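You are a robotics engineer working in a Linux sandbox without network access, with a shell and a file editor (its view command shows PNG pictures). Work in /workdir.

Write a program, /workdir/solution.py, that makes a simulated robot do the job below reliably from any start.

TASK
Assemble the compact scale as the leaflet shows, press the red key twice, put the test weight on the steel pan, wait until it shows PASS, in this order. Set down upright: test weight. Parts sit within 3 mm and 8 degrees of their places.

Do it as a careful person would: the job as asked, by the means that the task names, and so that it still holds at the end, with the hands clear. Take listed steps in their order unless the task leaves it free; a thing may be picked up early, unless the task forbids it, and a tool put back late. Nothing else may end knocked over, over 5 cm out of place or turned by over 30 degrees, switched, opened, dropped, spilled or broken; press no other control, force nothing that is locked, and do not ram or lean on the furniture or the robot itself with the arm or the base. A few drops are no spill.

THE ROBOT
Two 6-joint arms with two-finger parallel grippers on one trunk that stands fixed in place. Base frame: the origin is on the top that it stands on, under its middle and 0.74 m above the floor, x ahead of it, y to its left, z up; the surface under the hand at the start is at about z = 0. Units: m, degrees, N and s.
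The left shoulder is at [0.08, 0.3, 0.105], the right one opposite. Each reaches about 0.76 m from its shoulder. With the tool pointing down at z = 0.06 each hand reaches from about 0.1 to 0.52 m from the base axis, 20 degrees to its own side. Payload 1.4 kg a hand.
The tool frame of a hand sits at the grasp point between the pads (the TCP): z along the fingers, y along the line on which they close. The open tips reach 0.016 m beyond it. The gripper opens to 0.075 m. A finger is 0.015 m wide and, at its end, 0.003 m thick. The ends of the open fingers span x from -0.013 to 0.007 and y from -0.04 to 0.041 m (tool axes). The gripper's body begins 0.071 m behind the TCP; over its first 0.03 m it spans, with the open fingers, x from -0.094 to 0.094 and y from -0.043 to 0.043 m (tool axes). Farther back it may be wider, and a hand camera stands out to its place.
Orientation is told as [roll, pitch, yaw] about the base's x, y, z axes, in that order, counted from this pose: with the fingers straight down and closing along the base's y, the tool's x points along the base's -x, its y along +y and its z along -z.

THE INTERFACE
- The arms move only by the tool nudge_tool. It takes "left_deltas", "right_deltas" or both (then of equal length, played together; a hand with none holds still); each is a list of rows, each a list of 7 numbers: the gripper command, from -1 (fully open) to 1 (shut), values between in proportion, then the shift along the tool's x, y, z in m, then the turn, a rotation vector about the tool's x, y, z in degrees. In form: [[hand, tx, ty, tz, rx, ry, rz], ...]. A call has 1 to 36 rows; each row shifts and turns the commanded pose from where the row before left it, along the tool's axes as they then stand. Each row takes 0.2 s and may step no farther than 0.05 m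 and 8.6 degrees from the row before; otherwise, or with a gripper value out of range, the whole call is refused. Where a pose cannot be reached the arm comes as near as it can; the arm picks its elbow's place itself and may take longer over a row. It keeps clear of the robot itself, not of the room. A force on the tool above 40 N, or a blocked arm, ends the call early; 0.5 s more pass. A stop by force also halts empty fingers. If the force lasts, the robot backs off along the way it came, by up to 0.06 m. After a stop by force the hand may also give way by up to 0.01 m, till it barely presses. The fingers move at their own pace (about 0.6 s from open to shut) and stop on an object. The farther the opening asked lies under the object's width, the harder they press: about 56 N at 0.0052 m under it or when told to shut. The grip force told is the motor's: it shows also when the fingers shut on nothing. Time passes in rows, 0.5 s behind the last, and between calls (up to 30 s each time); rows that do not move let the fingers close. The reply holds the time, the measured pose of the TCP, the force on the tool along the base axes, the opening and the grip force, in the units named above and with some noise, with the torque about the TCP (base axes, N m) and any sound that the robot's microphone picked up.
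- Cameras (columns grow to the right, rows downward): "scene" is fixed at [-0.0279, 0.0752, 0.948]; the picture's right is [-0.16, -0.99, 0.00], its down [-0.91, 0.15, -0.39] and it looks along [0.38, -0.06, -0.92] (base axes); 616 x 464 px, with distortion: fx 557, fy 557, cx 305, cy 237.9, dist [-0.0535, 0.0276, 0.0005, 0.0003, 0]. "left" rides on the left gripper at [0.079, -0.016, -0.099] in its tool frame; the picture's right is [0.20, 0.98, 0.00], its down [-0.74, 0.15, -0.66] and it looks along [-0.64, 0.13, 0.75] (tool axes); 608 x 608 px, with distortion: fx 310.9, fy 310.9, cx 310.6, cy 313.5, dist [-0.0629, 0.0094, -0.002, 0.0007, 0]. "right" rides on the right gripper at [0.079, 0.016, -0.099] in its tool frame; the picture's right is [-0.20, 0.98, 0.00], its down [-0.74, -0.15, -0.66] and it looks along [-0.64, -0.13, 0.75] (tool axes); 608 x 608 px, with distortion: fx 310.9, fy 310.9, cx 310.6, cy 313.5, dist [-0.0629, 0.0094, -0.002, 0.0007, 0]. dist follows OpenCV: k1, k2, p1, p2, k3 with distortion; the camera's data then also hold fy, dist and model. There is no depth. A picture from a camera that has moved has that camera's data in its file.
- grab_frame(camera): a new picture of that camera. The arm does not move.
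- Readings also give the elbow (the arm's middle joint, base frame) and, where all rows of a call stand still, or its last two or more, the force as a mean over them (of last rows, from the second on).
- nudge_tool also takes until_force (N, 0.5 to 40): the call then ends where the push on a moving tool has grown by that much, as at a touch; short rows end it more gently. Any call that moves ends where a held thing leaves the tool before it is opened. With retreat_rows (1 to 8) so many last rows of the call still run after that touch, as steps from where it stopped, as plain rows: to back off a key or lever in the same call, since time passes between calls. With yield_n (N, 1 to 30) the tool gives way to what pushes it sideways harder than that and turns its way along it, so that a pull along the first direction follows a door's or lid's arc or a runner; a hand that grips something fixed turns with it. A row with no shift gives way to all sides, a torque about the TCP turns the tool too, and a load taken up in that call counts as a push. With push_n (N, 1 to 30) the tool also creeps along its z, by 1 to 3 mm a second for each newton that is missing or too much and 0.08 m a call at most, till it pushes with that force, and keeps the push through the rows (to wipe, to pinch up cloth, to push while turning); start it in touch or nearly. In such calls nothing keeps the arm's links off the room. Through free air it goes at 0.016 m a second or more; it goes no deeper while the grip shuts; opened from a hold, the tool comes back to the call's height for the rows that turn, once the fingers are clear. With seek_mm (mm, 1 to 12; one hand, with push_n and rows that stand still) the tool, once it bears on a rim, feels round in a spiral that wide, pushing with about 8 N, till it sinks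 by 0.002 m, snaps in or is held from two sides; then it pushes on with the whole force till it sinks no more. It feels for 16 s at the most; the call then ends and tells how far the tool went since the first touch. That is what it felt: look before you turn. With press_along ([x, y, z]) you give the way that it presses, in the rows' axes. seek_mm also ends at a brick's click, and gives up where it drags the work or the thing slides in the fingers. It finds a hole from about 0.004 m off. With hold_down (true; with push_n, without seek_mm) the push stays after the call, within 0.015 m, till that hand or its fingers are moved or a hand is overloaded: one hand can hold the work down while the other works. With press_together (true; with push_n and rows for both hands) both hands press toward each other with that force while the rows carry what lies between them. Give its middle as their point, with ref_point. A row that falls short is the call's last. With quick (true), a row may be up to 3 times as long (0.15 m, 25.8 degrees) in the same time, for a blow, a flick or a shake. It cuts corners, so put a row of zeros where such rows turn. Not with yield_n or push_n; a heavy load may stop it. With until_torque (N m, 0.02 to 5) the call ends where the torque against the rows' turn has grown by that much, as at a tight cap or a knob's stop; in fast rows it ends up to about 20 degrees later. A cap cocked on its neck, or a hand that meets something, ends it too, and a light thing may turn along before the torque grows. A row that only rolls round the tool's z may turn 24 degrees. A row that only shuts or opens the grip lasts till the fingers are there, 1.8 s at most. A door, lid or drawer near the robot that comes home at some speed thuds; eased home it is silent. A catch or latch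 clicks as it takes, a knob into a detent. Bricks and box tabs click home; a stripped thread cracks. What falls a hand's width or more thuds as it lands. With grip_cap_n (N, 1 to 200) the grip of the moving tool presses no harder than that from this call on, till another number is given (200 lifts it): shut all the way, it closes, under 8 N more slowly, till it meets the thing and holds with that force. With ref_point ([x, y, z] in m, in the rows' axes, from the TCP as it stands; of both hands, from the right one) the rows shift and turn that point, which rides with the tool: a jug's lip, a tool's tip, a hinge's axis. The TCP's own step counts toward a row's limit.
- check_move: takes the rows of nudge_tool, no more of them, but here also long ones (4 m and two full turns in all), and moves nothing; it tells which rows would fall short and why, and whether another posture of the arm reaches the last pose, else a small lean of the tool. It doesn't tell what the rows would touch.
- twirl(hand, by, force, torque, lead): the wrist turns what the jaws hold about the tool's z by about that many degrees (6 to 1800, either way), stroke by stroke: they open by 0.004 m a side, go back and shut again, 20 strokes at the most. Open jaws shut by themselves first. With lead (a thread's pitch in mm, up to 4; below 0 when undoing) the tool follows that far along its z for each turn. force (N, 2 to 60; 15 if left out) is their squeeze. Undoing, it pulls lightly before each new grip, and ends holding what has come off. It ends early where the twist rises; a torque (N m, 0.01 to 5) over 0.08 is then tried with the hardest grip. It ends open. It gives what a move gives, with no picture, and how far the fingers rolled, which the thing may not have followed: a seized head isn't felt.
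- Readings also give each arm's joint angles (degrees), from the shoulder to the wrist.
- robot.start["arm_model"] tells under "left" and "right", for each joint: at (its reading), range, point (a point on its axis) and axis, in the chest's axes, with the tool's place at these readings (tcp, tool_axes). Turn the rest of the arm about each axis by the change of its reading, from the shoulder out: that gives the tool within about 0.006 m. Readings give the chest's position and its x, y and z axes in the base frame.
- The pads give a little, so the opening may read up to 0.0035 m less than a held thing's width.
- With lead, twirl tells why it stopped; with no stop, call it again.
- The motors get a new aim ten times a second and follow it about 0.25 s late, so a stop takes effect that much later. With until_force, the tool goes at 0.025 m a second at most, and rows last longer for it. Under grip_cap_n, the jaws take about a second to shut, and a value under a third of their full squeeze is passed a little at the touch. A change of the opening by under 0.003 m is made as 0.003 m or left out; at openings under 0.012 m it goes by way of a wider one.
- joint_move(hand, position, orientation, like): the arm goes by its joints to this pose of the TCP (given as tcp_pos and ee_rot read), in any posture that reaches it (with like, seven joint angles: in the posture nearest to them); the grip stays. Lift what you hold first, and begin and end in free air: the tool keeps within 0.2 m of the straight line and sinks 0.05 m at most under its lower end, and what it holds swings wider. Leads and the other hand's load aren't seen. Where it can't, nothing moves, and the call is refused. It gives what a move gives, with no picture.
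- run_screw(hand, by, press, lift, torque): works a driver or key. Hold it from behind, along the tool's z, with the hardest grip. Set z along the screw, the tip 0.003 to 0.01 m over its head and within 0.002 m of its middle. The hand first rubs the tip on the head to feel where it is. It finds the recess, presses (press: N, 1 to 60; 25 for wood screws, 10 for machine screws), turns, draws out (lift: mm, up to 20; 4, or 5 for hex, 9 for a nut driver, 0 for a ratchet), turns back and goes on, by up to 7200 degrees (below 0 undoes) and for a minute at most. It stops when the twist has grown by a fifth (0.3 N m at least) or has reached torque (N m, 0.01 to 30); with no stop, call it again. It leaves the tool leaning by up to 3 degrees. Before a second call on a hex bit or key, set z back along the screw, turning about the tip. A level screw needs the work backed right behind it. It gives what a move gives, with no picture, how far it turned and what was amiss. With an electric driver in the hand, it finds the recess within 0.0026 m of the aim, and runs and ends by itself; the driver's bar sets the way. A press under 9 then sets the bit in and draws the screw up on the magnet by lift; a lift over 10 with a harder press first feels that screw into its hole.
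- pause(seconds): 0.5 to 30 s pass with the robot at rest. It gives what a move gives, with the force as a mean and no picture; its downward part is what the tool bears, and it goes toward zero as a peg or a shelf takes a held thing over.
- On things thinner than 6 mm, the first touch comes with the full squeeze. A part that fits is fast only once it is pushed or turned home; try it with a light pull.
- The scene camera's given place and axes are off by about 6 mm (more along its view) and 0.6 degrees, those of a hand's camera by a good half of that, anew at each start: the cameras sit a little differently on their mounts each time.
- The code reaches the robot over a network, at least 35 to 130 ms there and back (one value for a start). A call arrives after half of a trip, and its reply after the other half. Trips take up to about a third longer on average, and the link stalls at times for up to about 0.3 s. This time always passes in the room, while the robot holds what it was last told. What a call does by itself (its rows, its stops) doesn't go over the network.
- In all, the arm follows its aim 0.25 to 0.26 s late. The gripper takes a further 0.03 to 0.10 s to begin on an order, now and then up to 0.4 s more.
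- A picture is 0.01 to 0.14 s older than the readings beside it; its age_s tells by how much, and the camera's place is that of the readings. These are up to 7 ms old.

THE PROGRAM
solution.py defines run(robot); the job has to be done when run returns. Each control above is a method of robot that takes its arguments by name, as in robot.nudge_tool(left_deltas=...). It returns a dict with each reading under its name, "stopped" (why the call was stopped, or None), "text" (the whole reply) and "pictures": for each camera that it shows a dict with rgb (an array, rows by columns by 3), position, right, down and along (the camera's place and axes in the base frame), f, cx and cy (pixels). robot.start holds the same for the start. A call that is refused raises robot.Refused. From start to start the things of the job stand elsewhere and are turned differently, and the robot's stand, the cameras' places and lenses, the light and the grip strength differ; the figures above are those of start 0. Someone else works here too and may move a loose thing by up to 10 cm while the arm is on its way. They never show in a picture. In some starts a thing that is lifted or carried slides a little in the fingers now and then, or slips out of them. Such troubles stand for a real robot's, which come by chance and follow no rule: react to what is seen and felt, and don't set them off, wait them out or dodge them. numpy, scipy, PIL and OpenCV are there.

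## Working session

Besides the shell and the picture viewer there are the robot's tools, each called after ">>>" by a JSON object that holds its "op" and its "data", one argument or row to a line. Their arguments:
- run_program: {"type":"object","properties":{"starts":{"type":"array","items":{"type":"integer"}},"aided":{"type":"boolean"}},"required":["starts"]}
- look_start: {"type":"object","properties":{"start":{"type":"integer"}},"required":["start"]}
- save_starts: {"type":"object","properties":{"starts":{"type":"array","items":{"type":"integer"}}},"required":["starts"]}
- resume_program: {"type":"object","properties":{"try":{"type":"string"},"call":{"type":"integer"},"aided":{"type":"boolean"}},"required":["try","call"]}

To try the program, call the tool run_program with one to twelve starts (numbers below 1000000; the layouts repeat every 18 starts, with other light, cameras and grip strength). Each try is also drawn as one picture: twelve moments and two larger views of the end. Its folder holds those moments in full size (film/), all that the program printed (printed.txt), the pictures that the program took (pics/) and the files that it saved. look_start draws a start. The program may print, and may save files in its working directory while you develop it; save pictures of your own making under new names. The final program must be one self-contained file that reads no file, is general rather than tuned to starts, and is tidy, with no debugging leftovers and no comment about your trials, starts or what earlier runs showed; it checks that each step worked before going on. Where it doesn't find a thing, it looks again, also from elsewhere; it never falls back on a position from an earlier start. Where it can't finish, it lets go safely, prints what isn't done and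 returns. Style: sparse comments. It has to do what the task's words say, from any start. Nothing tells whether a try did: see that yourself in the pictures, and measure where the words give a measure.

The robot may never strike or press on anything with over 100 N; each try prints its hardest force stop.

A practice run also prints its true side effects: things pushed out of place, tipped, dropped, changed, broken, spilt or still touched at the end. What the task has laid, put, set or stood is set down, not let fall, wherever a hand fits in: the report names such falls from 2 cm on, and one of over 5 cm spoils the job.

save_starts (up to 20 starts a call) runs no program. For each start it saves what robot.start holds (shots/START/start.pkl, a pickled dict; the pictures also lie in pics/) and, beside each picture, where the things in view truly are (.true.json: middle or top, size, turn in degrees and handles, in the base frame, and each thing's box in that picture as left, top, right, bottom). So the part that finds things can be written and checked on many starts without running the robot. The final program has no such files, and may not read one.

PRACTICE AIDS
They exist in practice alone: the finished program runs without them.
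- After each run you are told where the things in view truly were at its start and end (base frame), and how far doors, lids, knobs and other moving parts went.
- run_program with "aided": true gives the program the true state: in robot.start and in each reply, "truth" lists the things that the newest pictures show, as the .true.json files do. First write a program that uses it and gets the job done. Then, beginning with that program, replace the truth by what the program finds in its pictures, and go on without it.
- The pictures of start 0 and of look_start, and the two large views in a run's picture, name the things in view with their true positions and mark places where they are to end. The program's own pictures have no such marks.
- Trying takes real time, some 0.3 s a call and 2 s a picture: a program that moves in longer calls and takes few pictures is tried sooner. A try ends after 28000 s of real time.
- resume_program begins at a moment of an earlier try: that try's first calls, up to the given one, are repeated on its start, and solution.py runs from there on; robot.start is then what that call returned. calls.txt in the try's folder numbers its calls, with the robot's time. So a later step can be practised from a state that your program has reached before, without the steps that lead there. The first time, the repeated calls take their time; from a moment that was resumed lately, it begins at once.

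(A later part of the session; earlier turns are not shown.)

View /workdir/v/m0.png

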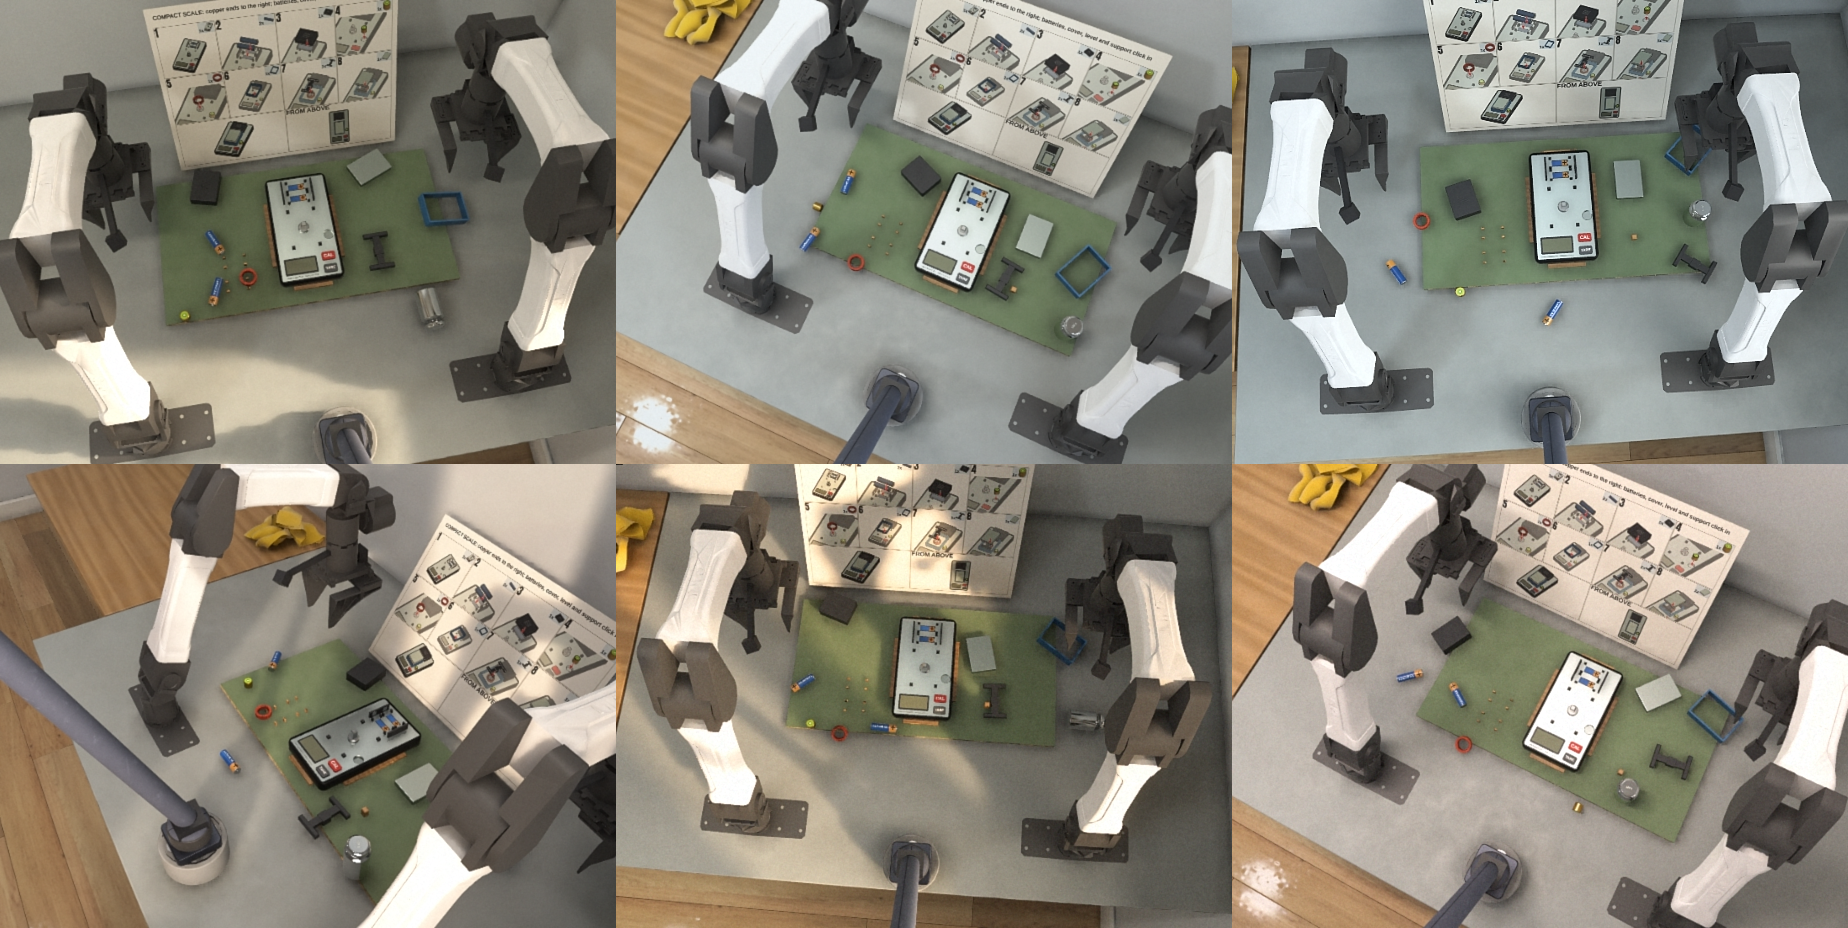

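View /workdir/v/leaf0.png

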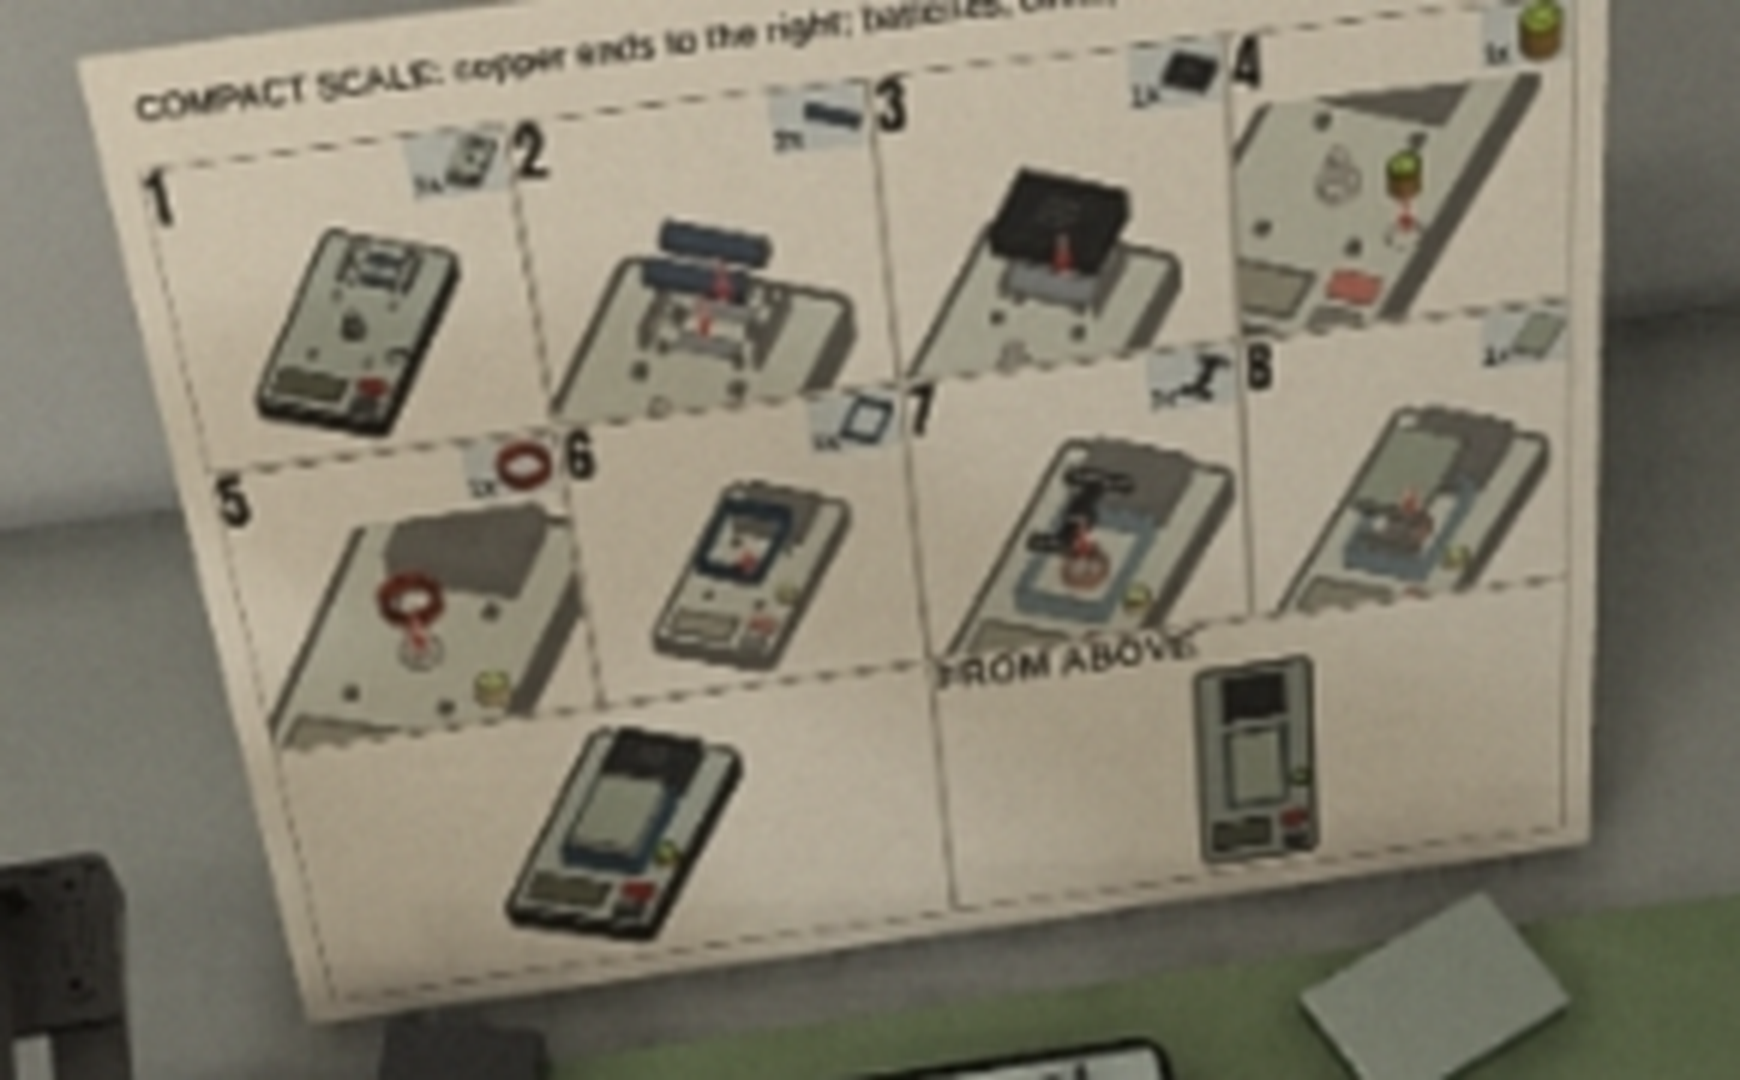

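View /workdir/v/m1.png

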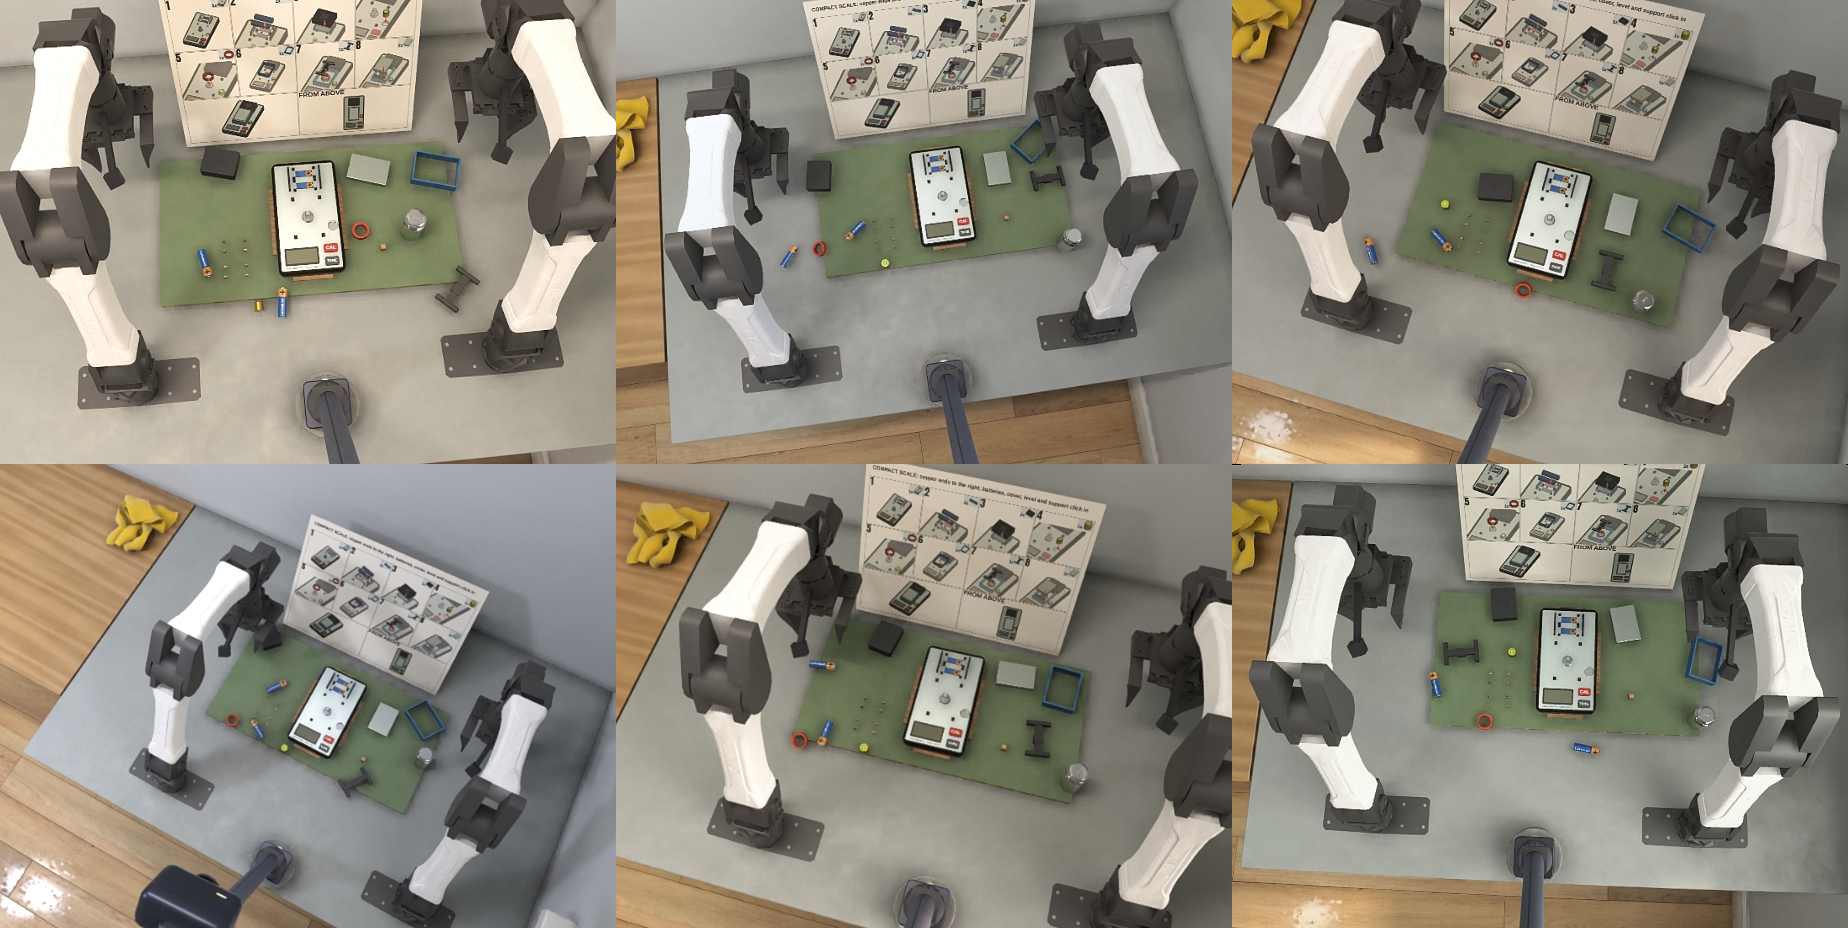

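View /workdir/v/m2.png

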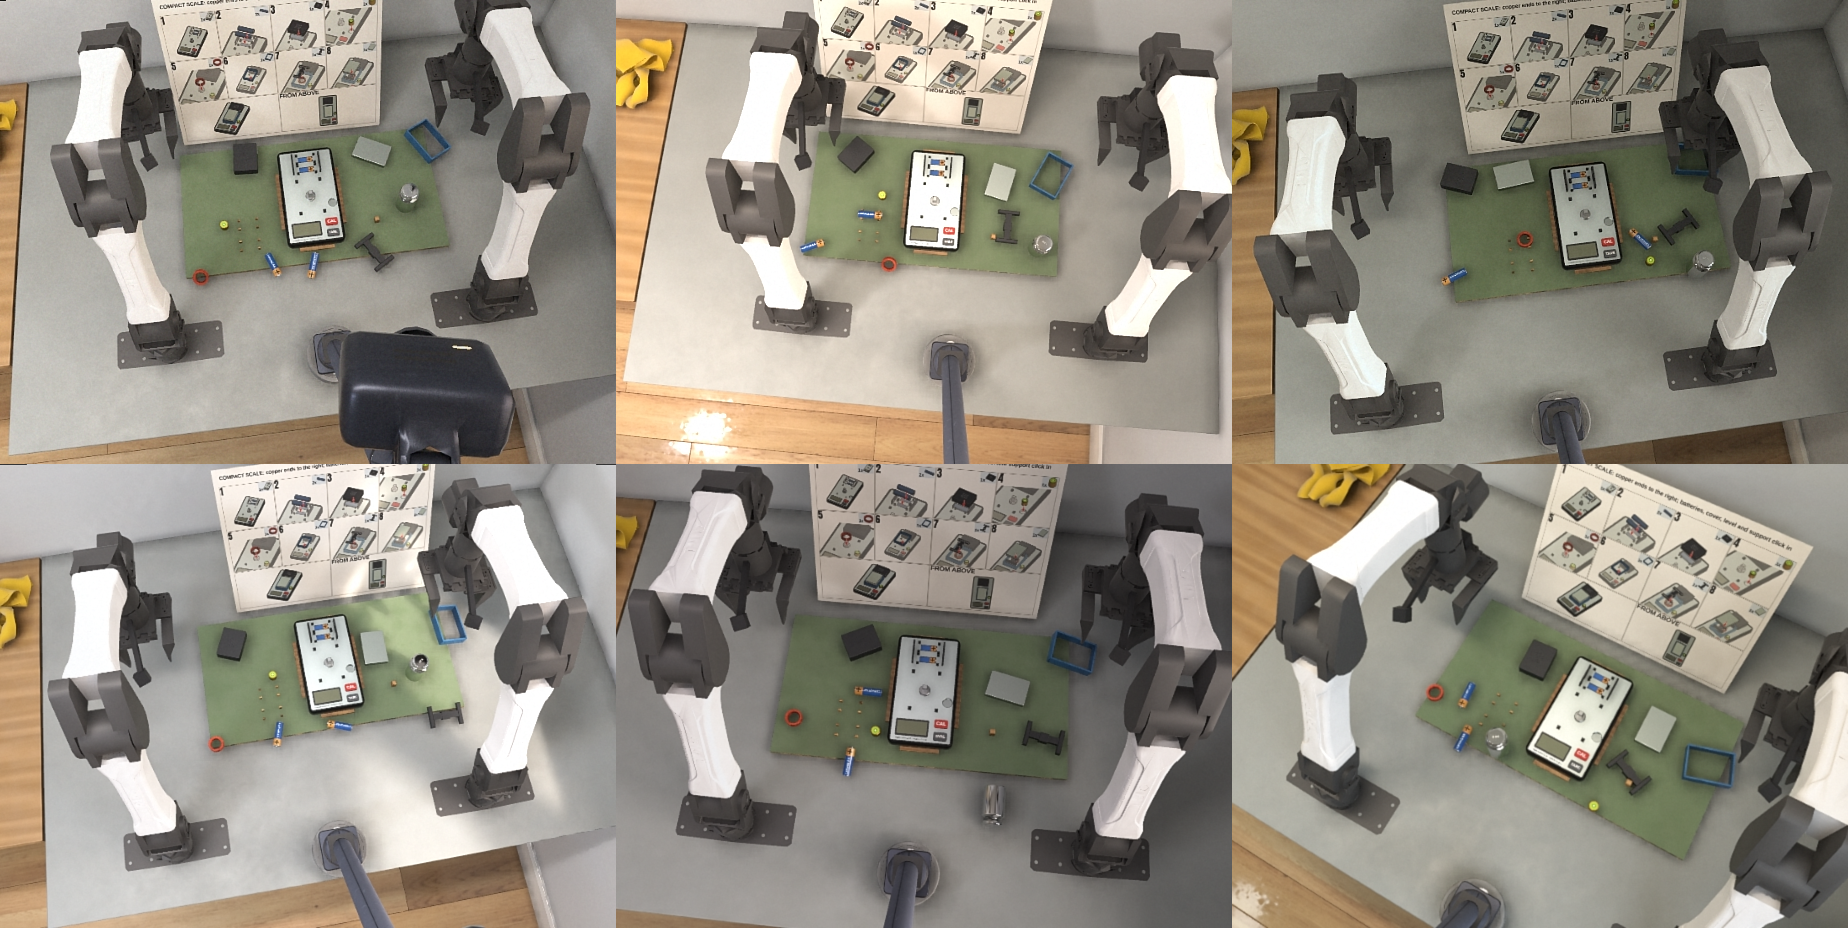

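```bash
cd /workdir; python3 -c "
import json,pickle
names=['compact scale','penlight battery','battery cover','bubble level','dust seal','pan guard','pan support','steel pan','test weight','leaflet']
T={}
for i in range(18):
    d={}
    for c in ['scene','left','right']:
        for t in json.load(open(f'shots/{i}/pics/000_{c}.true.json'))['things']:
            if 'centre' in t: d[(t['name'],tuple(t['centre']))]=t
    T[i]=d
for n in names:
    print(n)
    for i in range(18):
        print('  ',i,' | '.join(f\"{t['centre']} yaw {t['yaw']:.0f} tilt {t['tilt']} z {t['foot_top_z']}\" for k,t in T[i].items() if k[0]==n))
print(set((k[0],tuple(t.get('size',[]))) for i in T for k,t in T[i].items()))
"
```

```text
compact scale
   0 [0.368, 0.002, 0.03] yaw -90 tilt 0 z [0.009, 0.05]
   1 [0.318, 0.002, 0.03] yaw -90 tilt 0 z [0.009, 0.05]
   2 [0.368, -0.048, 0.03] yaw -90 tilt 0 z [0.009, 0.05]
   3 [0.318, 0.052, 0.03] yaw -90 tilt 0 z [0.009, 0.05]
   4 [0.368, 0.002, 0.03] yaw -90 tilt 0 z [0.009, 0.05]
   5 [0.318, 0.002, 0.03] yaw -90 tilt 0 z [0.009, 0.05]
   6 [0.318, 0.002, 0.03] yaw -90 tilt 0 z [0.009, 0.05]
   7 [0.368, -0.048, 0.03] yaw -90 tilt 0 z [0.009, 0.05]
   8 [0.318, 0.002, 0.03] yaw -90 tilt 0 z [0.009, 0.05]
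   9 [0.368, 0.052, 0.03] yaw -90 tilt 0 z [0.009, 0.05]
   10 [0.368, 0.052, 0.03] yaw -90 tilt 0 z [0.009, 0.05]
   11 [0.368, -0.048, 0.03] yaw -90 tilt 0 z [0.009, 0.05]
   12 [0.318, 0.002, 0.03] yaw -90 tilt 0 z [0.009, 0.05]
   13 [0.318, 0.052, 0.03] yaw -90 tilt 0 z [0.009, 0.05]
   14 [0.368, -0.098, 0.03] yaw -90 tilt 0 z [0.009, 0.05]
   15 [0.368, -0.048, 0.03] yaw -90 tilt 0 z [0.009, 0.05]
   16 [0.318, 0.002, 0.03] yaw -90 tilt 0 z [0.009, 0.05]
   17 [0.368, 0.002, 0.03] yaw -90 tilt 0 z [0.009, 0.05]
penlight battery
   0 [0.276, 0.171, 0.016] yaw 159 tilt 0 z [0.009, 0.023] | [0.367, 0.162, 0.016] yaw -155 tilt 0 z [0.009, 0.023]
   1 [0.323, 0.24, 0.016] yaw 5 tilt 0 z [0.009, 0.023] | [0.192, 0.256, 0.016] yaw -9 tilt 0 z [0.009, 0.023]
   2 [0.177, -0.016, 0.007] yaw 143 tilt 2 z [0.0, 0.014] | [0.268, 0.26, 0.007] yaw 34 tilt 63 z [-0.002, 0.017]
   3 [0.119, 0.13, 0.007] yaw -85 tilt 166 z [-0.001, 0.016] | [0.3, 0.308, 0.016] yaw -135 tilt 0 z [0.009, 0.023]
   4 [0.244, 0.071, 0.016] yaw -92 tilt 0 z [0.009, 0.023] | [0.321, 0.239, 0.016] yaw 128 tilt 0 z [0.009, 0.023]
   5 [0.246, 0.311, 0.007] yaw -48 tilt 146 z [-0.002, 0.017] | [0.251, 0.208, 0.016] yaw 55 tilt 0 z [0.009, 0.023]
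   6 [0.172, 0.057, 0.013] yaw -6 tilt 15 z [0.0, 0.027] | [0.25, 0.184, 0.016] yaw -166 tilt 0 z [0.009, 0.023]
   7 [0.32, 0.14, 0.016] yaw 127 tilt 0 z [0.009, 0.023] | [0.287, 0.283, 0.007] yaw -39 tilt 66 z [-0.002, 0.016]
   8 [0.175, 0.308, 0.007] yaw 34 tilt 32 z [-0.002, 0.017] | [0.227, 0.184, 0.016] yaw -122 tilt 0 z [0.009, 0.023]
   9 [0.254, 0.178, 0.016] yaw 57 tilt 0 z [0.009, 0.023] | [0.369, 0.19, 0.016] yaw -35 tilt 0 z [0.009, 0.023]
   10 [0.383, 0.3, 0.016] yaw -84 tilt 0 z [0.009, 0.023] | [0.25, 0.25, 0.016] yaw 176 tilt 0 z [0.009, 0.023]
   11 [0.2, -0.091, 0.007] yaw -99 tilt 146 z [-0.002, 0.017] | [0.31, 0.205, 0.016] yaw 18 tilt 0 z [0.009, 0.023]
   12 [0.175, 0.015, 0.014] yaw 160 tilt 17 z [-0.001, 0.028] | [0.185, 0.091, 0.016] yaw -159 tilt 0 z [0.009, 0.023]
   13 [0.204, 0.293, 0.016] yaw -67 tilt 0 z [0.009, 0.023] | [0.278, 0.182, 0.016] yaw -90 tilt 0 z [0.009, 0.023]
   14 [0.308, -0.195, 0.016] yaw 37 tilt 0 z [0.009, 0.023] | [0.279, 0.16, 0.016] yaw 110 tilt 0 z [0.009, 0.023]
   15 [0.234, -0.046, 0.016] yaw 69 tilt 0 z [0.009, 0.023] | [0.236, 0.077, 0.016] yaw 162 tilt 0 z [0.009, 0.023]
   16 [0.178, 0.121, 0.015] yaw -5 tilt 19 z [0.0, 0.029] | [0.308, 0.103, 0.016] yaw 89 tilt 0 z [0.009, 0.023]
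   17 [0.307, 0.199, 0.016] yaw -174 tilt 0 z [0.009, 0.023] | [0.236, 0.163, 0.016] yaw 4 tilt 0 z [0.009, 0.023]
battery cover
   0 [0.48, 0.168, 0.018] yaw 166 tilt 0 z [0.009, 0.027]
   1 [0.388, 0.117, 0.018] yaw -115 tilt 0 z [0.009, 0.027]
   2 [0.392, 0.133, 0.018] yaw -165 tilt 0 z [0.009, 0.027]
   3 [0.433, 0.185, 0.018] yaw 15 tilt 0 z [0.009, 0.027]
   4 [0.484, 0.187, 0.018] yaw 70 tilt 0 z [0.009, 0.027]
   5 [0.351, 0.277, 0.015] yaw -29 tilt 10 z [0.0, 0.031]
   6 [0.436, 0.15, 0.018] yaw -105 tilt 0 z [0.009, 0.027]
   7 [0.448, 0.203, 0.018] yaw 172 tilt 0 z [0.009, 0.027]
   8 [0.351, 0.116, 0.018] yaw 101 tilt 0 z [0.009, 0.027]
   9 [0.478, 0.272, 0.018] yaw -133 tilt 0 z [0.009, 0.027]
   10 [0.47, 0.196, 0.018] yaw -10 tilt 0 z [0.009, 0.027]
   11 [0.478, 0.081, 0.018] yaw -173 tilt 0 z [0.009, 0.027]
   12 [0.422, 0.124, 0.018] yaw -4 tilt 0 z [0.009, 0.027]
   13 [0.404, 0.225, 0.018] yaw -36 tilt 0 z [0.009, 0.027]
   14 [0.474, 0.133, 0.018] yaw -112 tilt 0 z [0.009, 0.027]
   15 [0.445, 0.143, 0.018] yaw -22 tilt 0 z [0.009, 0.027]
   16 [0.402, 0.127, 0.018] yaw 117 tilt 0 z [0.009, 0.027]
   17 [0.429, 0.12, 0.018] yaw -177 tilt 0 z [0.009, 0.027]
bubble level
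   0 [0.241, 0.227, 0.017] yaw 112 tilt 0 z [0.009, 0.024]
   1 [0.256, 0.273, 0.008] yaw -180 tilt 90 z [-0.002, 0.017]
   2 [0.224, 0.145, 0.008] yaw -81 tilt 0 z [0.0, 0.015]
   3 [0.227, 0.278, 0.017] yaw 95 tilt 0 z [0.009, 0.024]
   4 [0.24, 0.212, 0.017] yaw -161 tilt 0 z [0.009, 0.024]
   5 [0.164, -0.082, 0.008] yaw -88 tilt 90 z [-0.003, 0.019]
   6 [0.169, 0.097, 0.008] yaw -88 tilt 90 z [-0.002, 0.017]
   7 [0.243, 0.087, 0.017] yaw -23 tilt 0 z [0.009, 0.024]
   8 [0.294, 0.198, 0.017] yaw 150 tilt 0 z [0.009, 0.024]
   9 [0.242, 0.1, 0.017] yaw 172 tilt 0 z [0.009, 0.024]
   10 [0.239, 0.172, 0.017] yaw -71 tilt 0 z [0.009, 0.024]
   11 [0.38, 0.06, 0.017] yaw -55 tilt 0 z [0.009, 0.024]
   12 [0.279, 0.179, 0.017] yaw 178 tilt 0 z [0.009, 0.024]
   13 [0.32, 0.161, 0.017] yaw -29 tilt 0 z [0.009, 0.024]
   14 [0.262, -0.206, 0.017] yaw 88 tilt 0 z [0.009, 0.024]
   15 [0.361, 0.069, 0.017] yaw -163 tilt 0 z [0.009, 0.024]
   16 [0.235, 0.081, 0.017] yaw 174 tilt 0 z [0.009, 0.024]
   17 [0.239, -0.089, 0.017] yaw 13 tilt 0 z [0.009, 0.024]
dust seal
   0 [0.294, 0.112, 0.014] yaw -132 tilt 0 z [0.009, 0.018]
   1 [0.186, 0.159, 0.014] yaw 114 tilt 0 z [0.009, 0.018]
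   2 [0.358, 0.211, 0.014] yaw 103 tilt 0 z [0.009, 0.018]
   3 [0.218, 0.199, 0.014] yaw -97 tilt 0 z [0.009, 0.018]
   4 [0.227, 0.156, 0.011] yaw 101 tilt 29 z [-0.002, 0.024]
   5 [0.174, 0.154, 0.01] yaw -118 tilt 23 z [-0.002, 0.022]
   6 [0.287, -0.088, 0.014] yaw 73 tilt 0 z [0.009, 0.018]
   7 [0.293, 0.218, 0.011] yaw -74 tilt 29 z [-0.002, 0.024]
   8 [0.18, 0.014, 0.012] yaw 70 tilt 34 z [-0.003, 0.027]
   9 [0.246, 0.242, 0.014] yaw -40 tilt 0 z [0.009, 0.018]
   10 [0.227, 0.293, 0.011] yaw 145 tilt 27 z [-0.003, 0.024]
   11 [0.242, 0.105, 0.014] yaw 110 tilt 0 z [0.009, 0.018]
   12 [0.18, 0.233, 0.013] yaw -91 tilt 37 z [0.0, 0.025]
   13 [0.18, 0.134, 0.012] yaw 101 tilt 35 z [-0.002, 0.026]
   14 [0.335, 0.021, 0.014] yaw 56 tilt 0 z [0.009, 0.018]
   15 [0.238, 0.201, 0.014] yaw -127 tilt 0 z [0.009, 0.018]
   16 [0.247, 0.229, 0.014] yaw -173 tilt 0 z [0.009, 0.018]
   17 [0.285, 0.252, 0.014] yaw -4 tilt 0 z [0.009, 0.018]
pan guard
   0 [0.366, -0.26, 0.018] yaw 0 tilt 13 z [0.0, 0.036]
   1 [0.334, -0.227, 0.018] yaw 63 tilt 0 z [0.009, 0.027]
   2 [0.464, -0.296, 0.018] yaw -134 tilt 0 z [0.009, 0.027]
   3 [0.4, -0.21, 0.018] yaw -65 tilt 12 z [0.0, 0.036]
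   4 [0.446, -0.267, 0.017] yaw -32 tilt 9 z [0.0, 0.033]
   5 [0.424, -0.235, 0.018] yaw 162 tilt 0 z [0.009, 0.027]
   6 [0.389, -0.236, 0.018] yaw -16 tilt 0 z [0.009, 0.027]
   7 [0.462, -0.261, 0.018] yaw -143 tilt 0 z [0.009, 0.027]
   8 [0.37, -0.25, 0.018] yaw 164 tilt 0 z [0.009, 0.027]
   9 [0.456, -0.16, 0.018] yaw 146 tilt 0 z [0.009, 0.027]
   10 [0.445, -0.158, 0.018] yaw -94 tilt 0 z [0.009, 0.027]
   11 [0.38, -0.317, 0.016] yaw 77 tilt 12 z [0.0, 0.033]
   12 [0.415, -0.259, 0.017] yaw 120 tilt 10 z [0.0, 0.033]
   13 [0.392, -0.186, 0.018] yaw 64 tilt 0 z [0.009, 0.027]
   14 [0.456, -0.336, 0.018] yaw -10 tilt 0 z [0.009, 0.027]
   15 [0.415, -0.318, 0.016] yaw -88 tilt 13 z [0.0, 0.032]
   16 [0.419, -0.262, 0.017] yaw -10 tilt 11 z [0.0, 0.035]
   17 [0.395, -0.231, 0.018] yaw -163 tilt 0 z [0.009, 0.027]
pan support
   0 [0.303, -0.123, 0.019] yaw -90 tilt 0 z [0.012, 0.026]
   1 [0.265, -0.101, 0.016] yaw 82 tilt 0 z [0.009, 0.023]
   2 [0.247, -0.277, 0.016] yaw 144 tilt 0 z [0.009, 0.023]
   3 [0.193, -0.05, 0.016] yaw 95 tilt 0 z [0.009, 0.023]
   4 [0.312, -0.138, 0.016] yaw 93 tilt 0 z [0.009, 0.023]
   5 [0.31, -0.196, 0.016] yaw 5 tilt 0 z [0.009, 0.023]
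   6 [0.17, -0.24, 0.009] yaw 46 tilt 11 z [-0.005, 0.022]
   7 [0.376, -0.275, 0.016] yaw 3 tilt 0 z [0.009, 0.023]
   8 [0.253, -0.123, 0.019] yaw -90 tilt 0 z [0.012, 0.026]
   9 [0.247, -0.08, 0.016] yaw -124 tilt 0 z [0.009, 0.023]
   10 [0.335, -0.13, 0.016] yaw -83 tilt 0 z [0.009, 0.023]
   11 [0.376, 0.159, 0.016] yaw -172 tilt 0 z [0.009, 0.023]
   12 [0.186, -0.106, 0.016] yaw -59 tilt 0 z [0.009, 0.023]
   13 [0.276, -0.101, 0.016] yaw 88 tilt 0 z [0.009, 0.023]
   14 [0.322, -0.273, 0.016] yaw -154 tilt 0 z [0.009, 0.023]
   15 [0.221, -0.263, 0.009] yaw 179 tilt 12 z [-0.003, 0.02]
   16 [0.251, -0.213, 0.016] yaw -12 tilt 0 z [0.009, 0.023]
   17 [0.32, -0.115, 0.016] yaw 157 tilt 0 z [0.009, 0.023]
steel pan
   0 [0.475, -0.143, 0.014] yaw 24 tilt 0 z [0.009, 0.019]
   1 [0.363, -0.123, 0.014] yaw -90 tilt 0 z [0.009, 0.019]
   2 [0.413, -0.173, 0.014] yaw -90 tilt 0 z [0.009, 0.019]
   3 [0.363, -0.073, 0.014] yaw -90 tilt 0 z [0.009, 0.019]
   4 [0.407, -0.107, 0.014] yaw -77 tilt 0 z [0.009, 0.019]
   5 [0.42, -0.124, 0.014] yaw 51 tilt 0 z [0.009, 0.019]
   6 [0.402, -0.116, 0.014] yaw -18 tilt 0 z [0.009, 0.019]
   7 [0.413, -0.173, 0.014] yaw -90 tilt 0 z [0.009, 0.019]
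   8 [0.363, -0.123, 0.014] yaw -90 tilt 0 z [0.009, 0.019]
   9 [0.413, -0.073, 0.014] yaw -90 tilt 0 z [0.009, 0.019]
   10 [0.454, -0.068, 0.014] yaw -176 tilt 0 z [0.009, 0.019]
   11 [0.449, -0.16, 0.014] yaw -78 tilt 0 z [0.009, 0.019]
   12 [0.406, -0.139, 0.014] yaw 151 tilt 0 z [0.009, 0.019]
   13 [0.37, -0.081, 0.014] yaw 77 tilt 0 z [0.009, 0.019]
   14 [0.47, 0.027, 0.014] yaw 6 tilt 0 z [0.009, 0.019]
   15 [0.389, -0.15, 0.014] yaw 87 tilt 0 z [0.009, 0.019]
   16 [0.339, -0.146, 0.014] yaw 167 tilt 0 z [0.009, 0.019]
   17 [0.413, -0.123, 0.014] yaw -90 tilt 0 z [0.009, 0.019]
test weight
   0 [0.184, -0.187, 0.019] yaw -88 tilt 90 z [-0.005, 0.043]
   1 [0.222, -0.233, 0.042] yaw -14 tilt 0 z [0.009, 0.075]
   2 [0.335, -0.286, 0.042] yaw -171 tilt 0 z [0.009, 0.075]
   3 [0.189, -0.143, 0.042] yaw -116 tilt 0 z [0.009, 0.075]
   4 [0.286, -0.313, 0.019] yaw 178 tilt 90 z [-0.002, 0.04]
   5 [0.223, -0.145, 0.042] yaw -74 tilt 0 z [0.009, 0.075]
   6 [0.281, -0.175, 0.042] yaw 73 tilt 0 z [0.009, 0.075]
   7 [0.237, -0.287, 0.042] yaw 14 tilt 0 z [0.009, 0.075]
   8 [0.211, -0.193, 0.042] yaw -23 tilt 0 z [0.009, 0.075]
   9 [0.363, -0.193, 0.042] yaw -145 tilt 0 z [0.009, 0.075]
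   10 [0.27, -0.2, 0.042] yaw -25 tilt 0 z [0.009, 0.075]
   11 [0.263, -0.301, 0.042] yaw 76 tilt 0 z [0.009, 0.075]
   12 [0.281, -0.186, 0.042] yaw 34 tilt 0 z [0.009, 0.075]
   13 [0.238, -0.165, 0.042] yaw -123 tilt 0 z [0.009, 0.075]
   14 [0.239, -0.291, 0.042] yaw -99 tilt 0 z [0.009, 0.075]
   15 [0.321, -0.222, 0.042] yaw -50 tilt 0 z [0.009, 0.075]
   16 [0.123, -0.132, 0.019] yaw -91 tilt 90 z [-0.007, 0.045]
   17 [0.252, 0.102, 0.042] yaw 130 tilt 0 z [0.009, 0.075]
leaflet
   0 [0.628, 0.002, 0.133] yaw -90 tilt 0 z [0.0, 0.265]
   1 [0.579, 0.009, 0.133] yaw -90 tilt 0 z [0.0, 0.265]
   2 [0.628, -0.048, 0.133] yaw -90 tilt 0 z [0.0, 0.265]
   3 [0.584, 0.043, 0.133] yaw -89 tilt 0 z [0.0, 0.265]
   4 [0.634, 0.046, 0.133] yaw -90 tilt 0 z [0.0, 0.265]
   5 [0.581, 0.071, 0.133] yaw -91 tilt 0 z [0.0, 0.265]
   6 [0.578, 0.002, 0.133] yaw -90 tilt 0 z [0.0, 0.265]
   7 [0.628, -0.048, 0.133] yaw -90 tilt 0 z [0.0, 0.265]
   8 [0.578, 0.053, 0.133] yaw -89 tilt 0 z [0.0, 0.265]
   9 [0.628, 0.052, 0.133] yaw -90 tilt 0 z [0.0, 0.265]
   10 [0.622, 0.066, 0.133] yaw -91 tilt 0 z [0.0, 0.265]
   11 [0.628, -0.048, 0.133] yaw -90 tilt 0 z [0.0, 0.265]
   12 [0.573, 0.04, 0.133] yaw -91 tilt 0 z [0.0, 0.265]
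   13 [0.584, 0.089, 0.133] yaw -91 tilt 0 z [0.0, 0.265]
   14 [0.628, -0.098, 0.133] yaw -90 tilt 0 z [0.0, 0.265]
   15 [0.618, -0.087, 0.133] yaw -90 tilt 0 z [0.0, 0.265]
   16 [0.586, 0.014, 0.133] yaw -90 tilt 0 z [0.0, 0.265]
   17 [0.634, 0.006, 0.133] yaw -90 tilt 0 z [0.0, 0.265]
{('leaflet', (0.42, 0.193, 0.265)), ('battery cover', (0.063, 0.049, 0.018)), ('test weight', (0.038, 0.038, 0.066)), ('dust seal', (0.03, 0.03, 0.009)), ('scale job board', (0.52, 0.27, 0.023)), ('pan support', (0.044, 0.067, 0.014)), ('penlight battery', (0.05, 0.014, 0.014)), ('steel pan', (0.049, 0.072, 0.01)), ('bubble level', (0.016, 0.016, 0.015)), ('red key', ()), ('compact scale', (0.114, 0.206, 0.041)), ('duster', ()), ('pan guard', (0.06, 0.083, 0.018)), ('grey key', ())}
```

```bash
cd /workdir; cat > solution.py <<'EOF'
import numpy as np, os, sys, time, pickle
from scipy.spatial.transform import Rotation as Rot
R0=np.diag([-1.,1,-1])
def rpy(r): return Rot.from_euler('xyz',r,degrees=True).as_matrix()@R0
def run(robot):
    print(os.getcwd(), os.listdir('.'), os.path.exists('/workdir/shots'), sys.path, os.cpu_count())
    print([a for a in dir(robot) if not a.startswith('_')])
    st={'r':robot.start}
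    def pose(h): return np.array(st['r'][h+'_tcp_pos']), rpy(st['r'][h+'_ee_rot'])
    cmd={h:pose(h) for h in ('left','right')}
    def go(h,p,rot,g=-1):
        p0,Ra=cmd[h]; Rb=rpy(rot); p=np.array(p)
        rv=Rot.from_matrix(Ra.T@Rb).as_rotvec()
        n=int(max(np.linalg.norm(p-p0)/0.03,np.degrees(np.linalg.norm(rv))/7))+1
        rows=[];Rc=Ra
        for i in range(n):
            rows.append([g,*(Rc.T@(p-p0)/n),*np.degrees(rv/n)]); Rc=Rc@Rot.from_rotvec(rv/n).as_matrix()
        t=time.time()
        r=robot.nudge_tool(**{h+'_deltas':[[float(x) for x in w] for w in rows]}); st['r']=r; cmd[h]=(p,Rb)
        print('go',h,p,rot,'->',r[h+'_tcp_pos'],r[h+'_ee_rot'],r[h+'_ft_force'],r['stopped'],r['t'],list(r.get('pictures',{})),round(time.time()-t,2))
        return r
    def snap(h):
        t=time.time()
        r=robot.grab_frame(camera=h); print('snap',list(r.keys()),round(time.time()-t,2)); return r
    r=go('left',[0.39,0.29,0.16],[0,0,0]); print(r['text']); print(r.keys())
    for i in range(3):
        go('left',[0.39,0.29,0.16],[0,0,0])
    go('left',[0.40,0.02,0.16],[0,0,0]); r=snap('left'); print(r['text'])
    go('left',[0.42,0.02,0.08],[0,0,0]); snap('left')
    go('left',[0.36,0.02,0.08],[0,0,0]); snap('left')
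    go('left',[0.47,0.02,0.07],[0,0,0]); snap('left')
    go('left',[0.40,0.02,0.16],[0,0,0])
    go('left',[0.46,0.10,0.16],[0,-25,0]); snap('left')
    go('left',[0.46,-0.05,0.16],[0,-25,0]); snap('left')
    go('left',[0.46,0.10,0.26],[0,-35,0]); snap('left')
    go('left',[0.46,-0.05,0.26],[0,-35,0]); snap('left')
    go('left',[0.40,0.02,0.16],[0,0,0])
    go('left',[0.43,-0.01,0.08],[0,0,-90]); snap('left')
    go('left',[0.37,-0.01,0.08],[0,0,-90]); snap('left')
    print(robot.check_move(left_deltas=[[-1,0,0,-0.1,0,0,0],[-1,0,-0.3,0,0,0,0],[-1,0,0,0,0,0,170]]))
EOF
```

```text
(no output)
```

>>> {"op": "run_program", "data": {
  "starts": [0],
  "aided": true
}}

```text
start 0: the program ran to its end; ended at 22 s after 27 calls; force stops 0; side effects: none; picture: runs/002_start0/film.png
truly, at the start (base frame, m): dust seal middle [0.294, 0.112, 0.014], turned -132.0 degrees; steel pan middle [0.475, -0.143, 0.014], turned 24.0 degrees; pan guard middle [0.366, -0.26, 0.018], turned 0.0 degrees; penlight battery middle [0.276, 0.171, 0.016], turned 159.0 degrees; penlight battery middle [0.367, 0.162, 0.016], turned -155.0 degrees; battery cover middle [0.48, 0.168, 0.018], turned 166.0 degrees; bubble level middle [0.241, 0.227, 0.017], turned 112.0 degrees; pan support middle [0.303, -0.123, 0.019], turned -90.0 degrees; red key middle [0.305, -0.032, 0.031], slid to -0.0 (shut 0.0, open 0.002); test weight middle [0.184, -0.187, 0.019], turned -88.0 degrees; steel pan top [0.475, -0.143, 0.019], turned 24.0 degrees; compact scale middle [0.368, 0.002, 0.03], turned -90.0 degrees; grey key middle [0.282, -0.032, 0.031], slid to -0.0 (shut 0.0, open 0.002); scale job board middle [0.368, 0.002, 0.012], turned -90.0 degrees; leaflet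 middle [0.628, 0.002, 0.133], turned -90.0 degrees
truly, at the end (base frame, m): dust seal middle [0.294, 0.112, 0.014], turned -132.0 degrees; steel pan middle [0.475, -0.143, 0.014], turned 24.0 degrees; pan guard middle [0.366, -0.26, 0.018], turned 0.0 degrees; penlight battery middle [0.276, 0.171, 0.016], turned 159.0 degrees; penlight battery middle [0.367, 0.162, 0.016], turned -155.0 degrees; battery cover middle [0.48, 0.168, 0.018], turned 166.0 degrees; bubble level middle [0.241, 0.227, 0.017], turned 112.0 degrees; pan support middle [0.303, -0.123, 0.019], turned -90.0 degrees; red key middle [0.305, -0.032, 0.031], slid to -0.0 (shut 0.0, open 0.002); test weight middle [0.184, -0.187, 0.019], turned -88.0 degrees; steel pan top [0.475, -0.143, 0.019], turned 24.0 degrees; compact scale middle [0.368, 0.002, 0.03], turned -90.0 degrees; scale job board middle [0.368, 0.002, 0.012], turned -90.0 degrees; grey key middle [0.282, -0.032, 0.031], slid to -0.0 (shut 0.0, open 0.002); leaflet middle [0.628, 0.002, 0.133], turned -90.0 degrees
truly, parts that move: red key slides from 0 (shut) to 2 (open) mm: -0 at the start, -0 to -0 on the way, -0 at the end; grey key slides from 0 (shut) to 2 (open) mm: -0 at the start, -0 to -0 on the way, -0 at the end
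nt 4 at its end (1 is at the shoulder); short by 0.189 m and 0.0 degrees; no clear posture reaches the last pose from here)', 'left hand would fall short': 'row 2, 3 (row 2: joint 4 at its end (1 is at the shoulder); short by 0.189 m and 0.0 degrees; no clear posture reaches the last pose from here)', 'truth': [{'name': 'dust seal', 'centre': [0.294, 0.112, 0.014], 'size': [0.03, 0.03, 0.009], 'yaw': -132.0, 'tilt': 0, 'foot_top_z': [0.009, 0.018]}, {'name': 'steel pan', 'centre': [0.475, -0.143, 0.014], 'size': [0.049, 0.072, 0.01], 'yaw': 24.0, 'tilt': 0, 'foot_top_z': [0.009, 0.019]}, {'name': 'pan guard', 'centre': [0.366, -0.26, 0.018], 'size': [0.06, 0.083, 0.018], 'yaw': 0.0, 'tilt': 13, 'foot_top_z': [0.0, 0.036]}, {'name': 'penlight battery', 'centre': [0.276, 0.171, 0.016], 'size': [0.05, 0.014, 0.014], 'yaw': 159.0, 'tilt': 0, 'foot_top_z': [0.009, 0.023]}, {'name': 'penlight battery', 'centre': [0.367, 0.162, 0.016], 'size': [0.05, 0.014, 0.014], 'yaw': -155.0, 'tilt': 0, 'foot_top_z': [0.009, 0.023]}, {'name': 'battery cover', 'centre': [0.48, 0.168, 0.018], 'size': [0.063, 0.049, 0.018], 'yaw': 166.0, 'tilt': 0, 'foot_top_z': [0.009, 0.027]}, {'name': 'bubble level', 'centre': [0.241, 0.227, 0.017], 'size': [0.016, 0.016, 0.015], 'yaw': 112.0, 'tilt': 0, 'foot_top_z': [0.009, 0.024]}, {'name': 'pan support', 'centre': [0.303, -0.123, 0.019], 'size': [0.044, 0.067, 0.014], 'yaw': -90.0, 'tilt': 0, 'foot_top_z': [0.012, 0.026]}, {'name': 'red key', 'centre': [0.305, -0.032, 0.031], 'handles': [[0.305, -0.032, 0.034]], 'moves': 'slides', 'axis': [0.0, 0.0, -1.0], 'now': -0.0, 'shut_open': [0.0, 0.002]}, {'name': 'test weight', 'centre': [0.184, -0.187, 0.019], 'size': [0.038, 0.038, 0.066], 'yaw': -88.0, 'tilt': 90, 'foot_top_z': [-0.005, 0.043]}, {'name': 'steel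 pan', 'top': [0.475, -0.143, 0.019], 'size': [0.049, 0.072], 'yaw': 24.0}, {'name': 'compact scale', 'centre': [0.368, 0.002, 0.03], 'size': [0.114, 0.206, 0.041], 'yaw': -90.0, 'tilt': 0, 'foot_top_z': [0.009, 0.05]}, {'name': 'scale job board', 'centre': [0.368, 0.002, 0.012], 'size': [0.52, 0.27, 0.023], 'yaw': -90.0, 'tilt': 0, 'foot_top_z': [0.0, 0.023]}, {'name': 'grey key', 'centre': [0.282, -0.032, 0.031], 'handles': [[0.282, -0.032, 0.034]], 'moves': 'slides', 'axis': [0.0, 0.0, -1.0], 'now': -0.0, 'shut_open': [0.0, 0.002]}, {'name': 'leaflet', 'centre': [0.628, 0.002, 0.133], 'size': [0.42, 0.193, 0.265], 'yaw': -90.0, 'tilt': 0, 'foot_top_z': [0.0, 0.265]}], 'pictures': {}}
```

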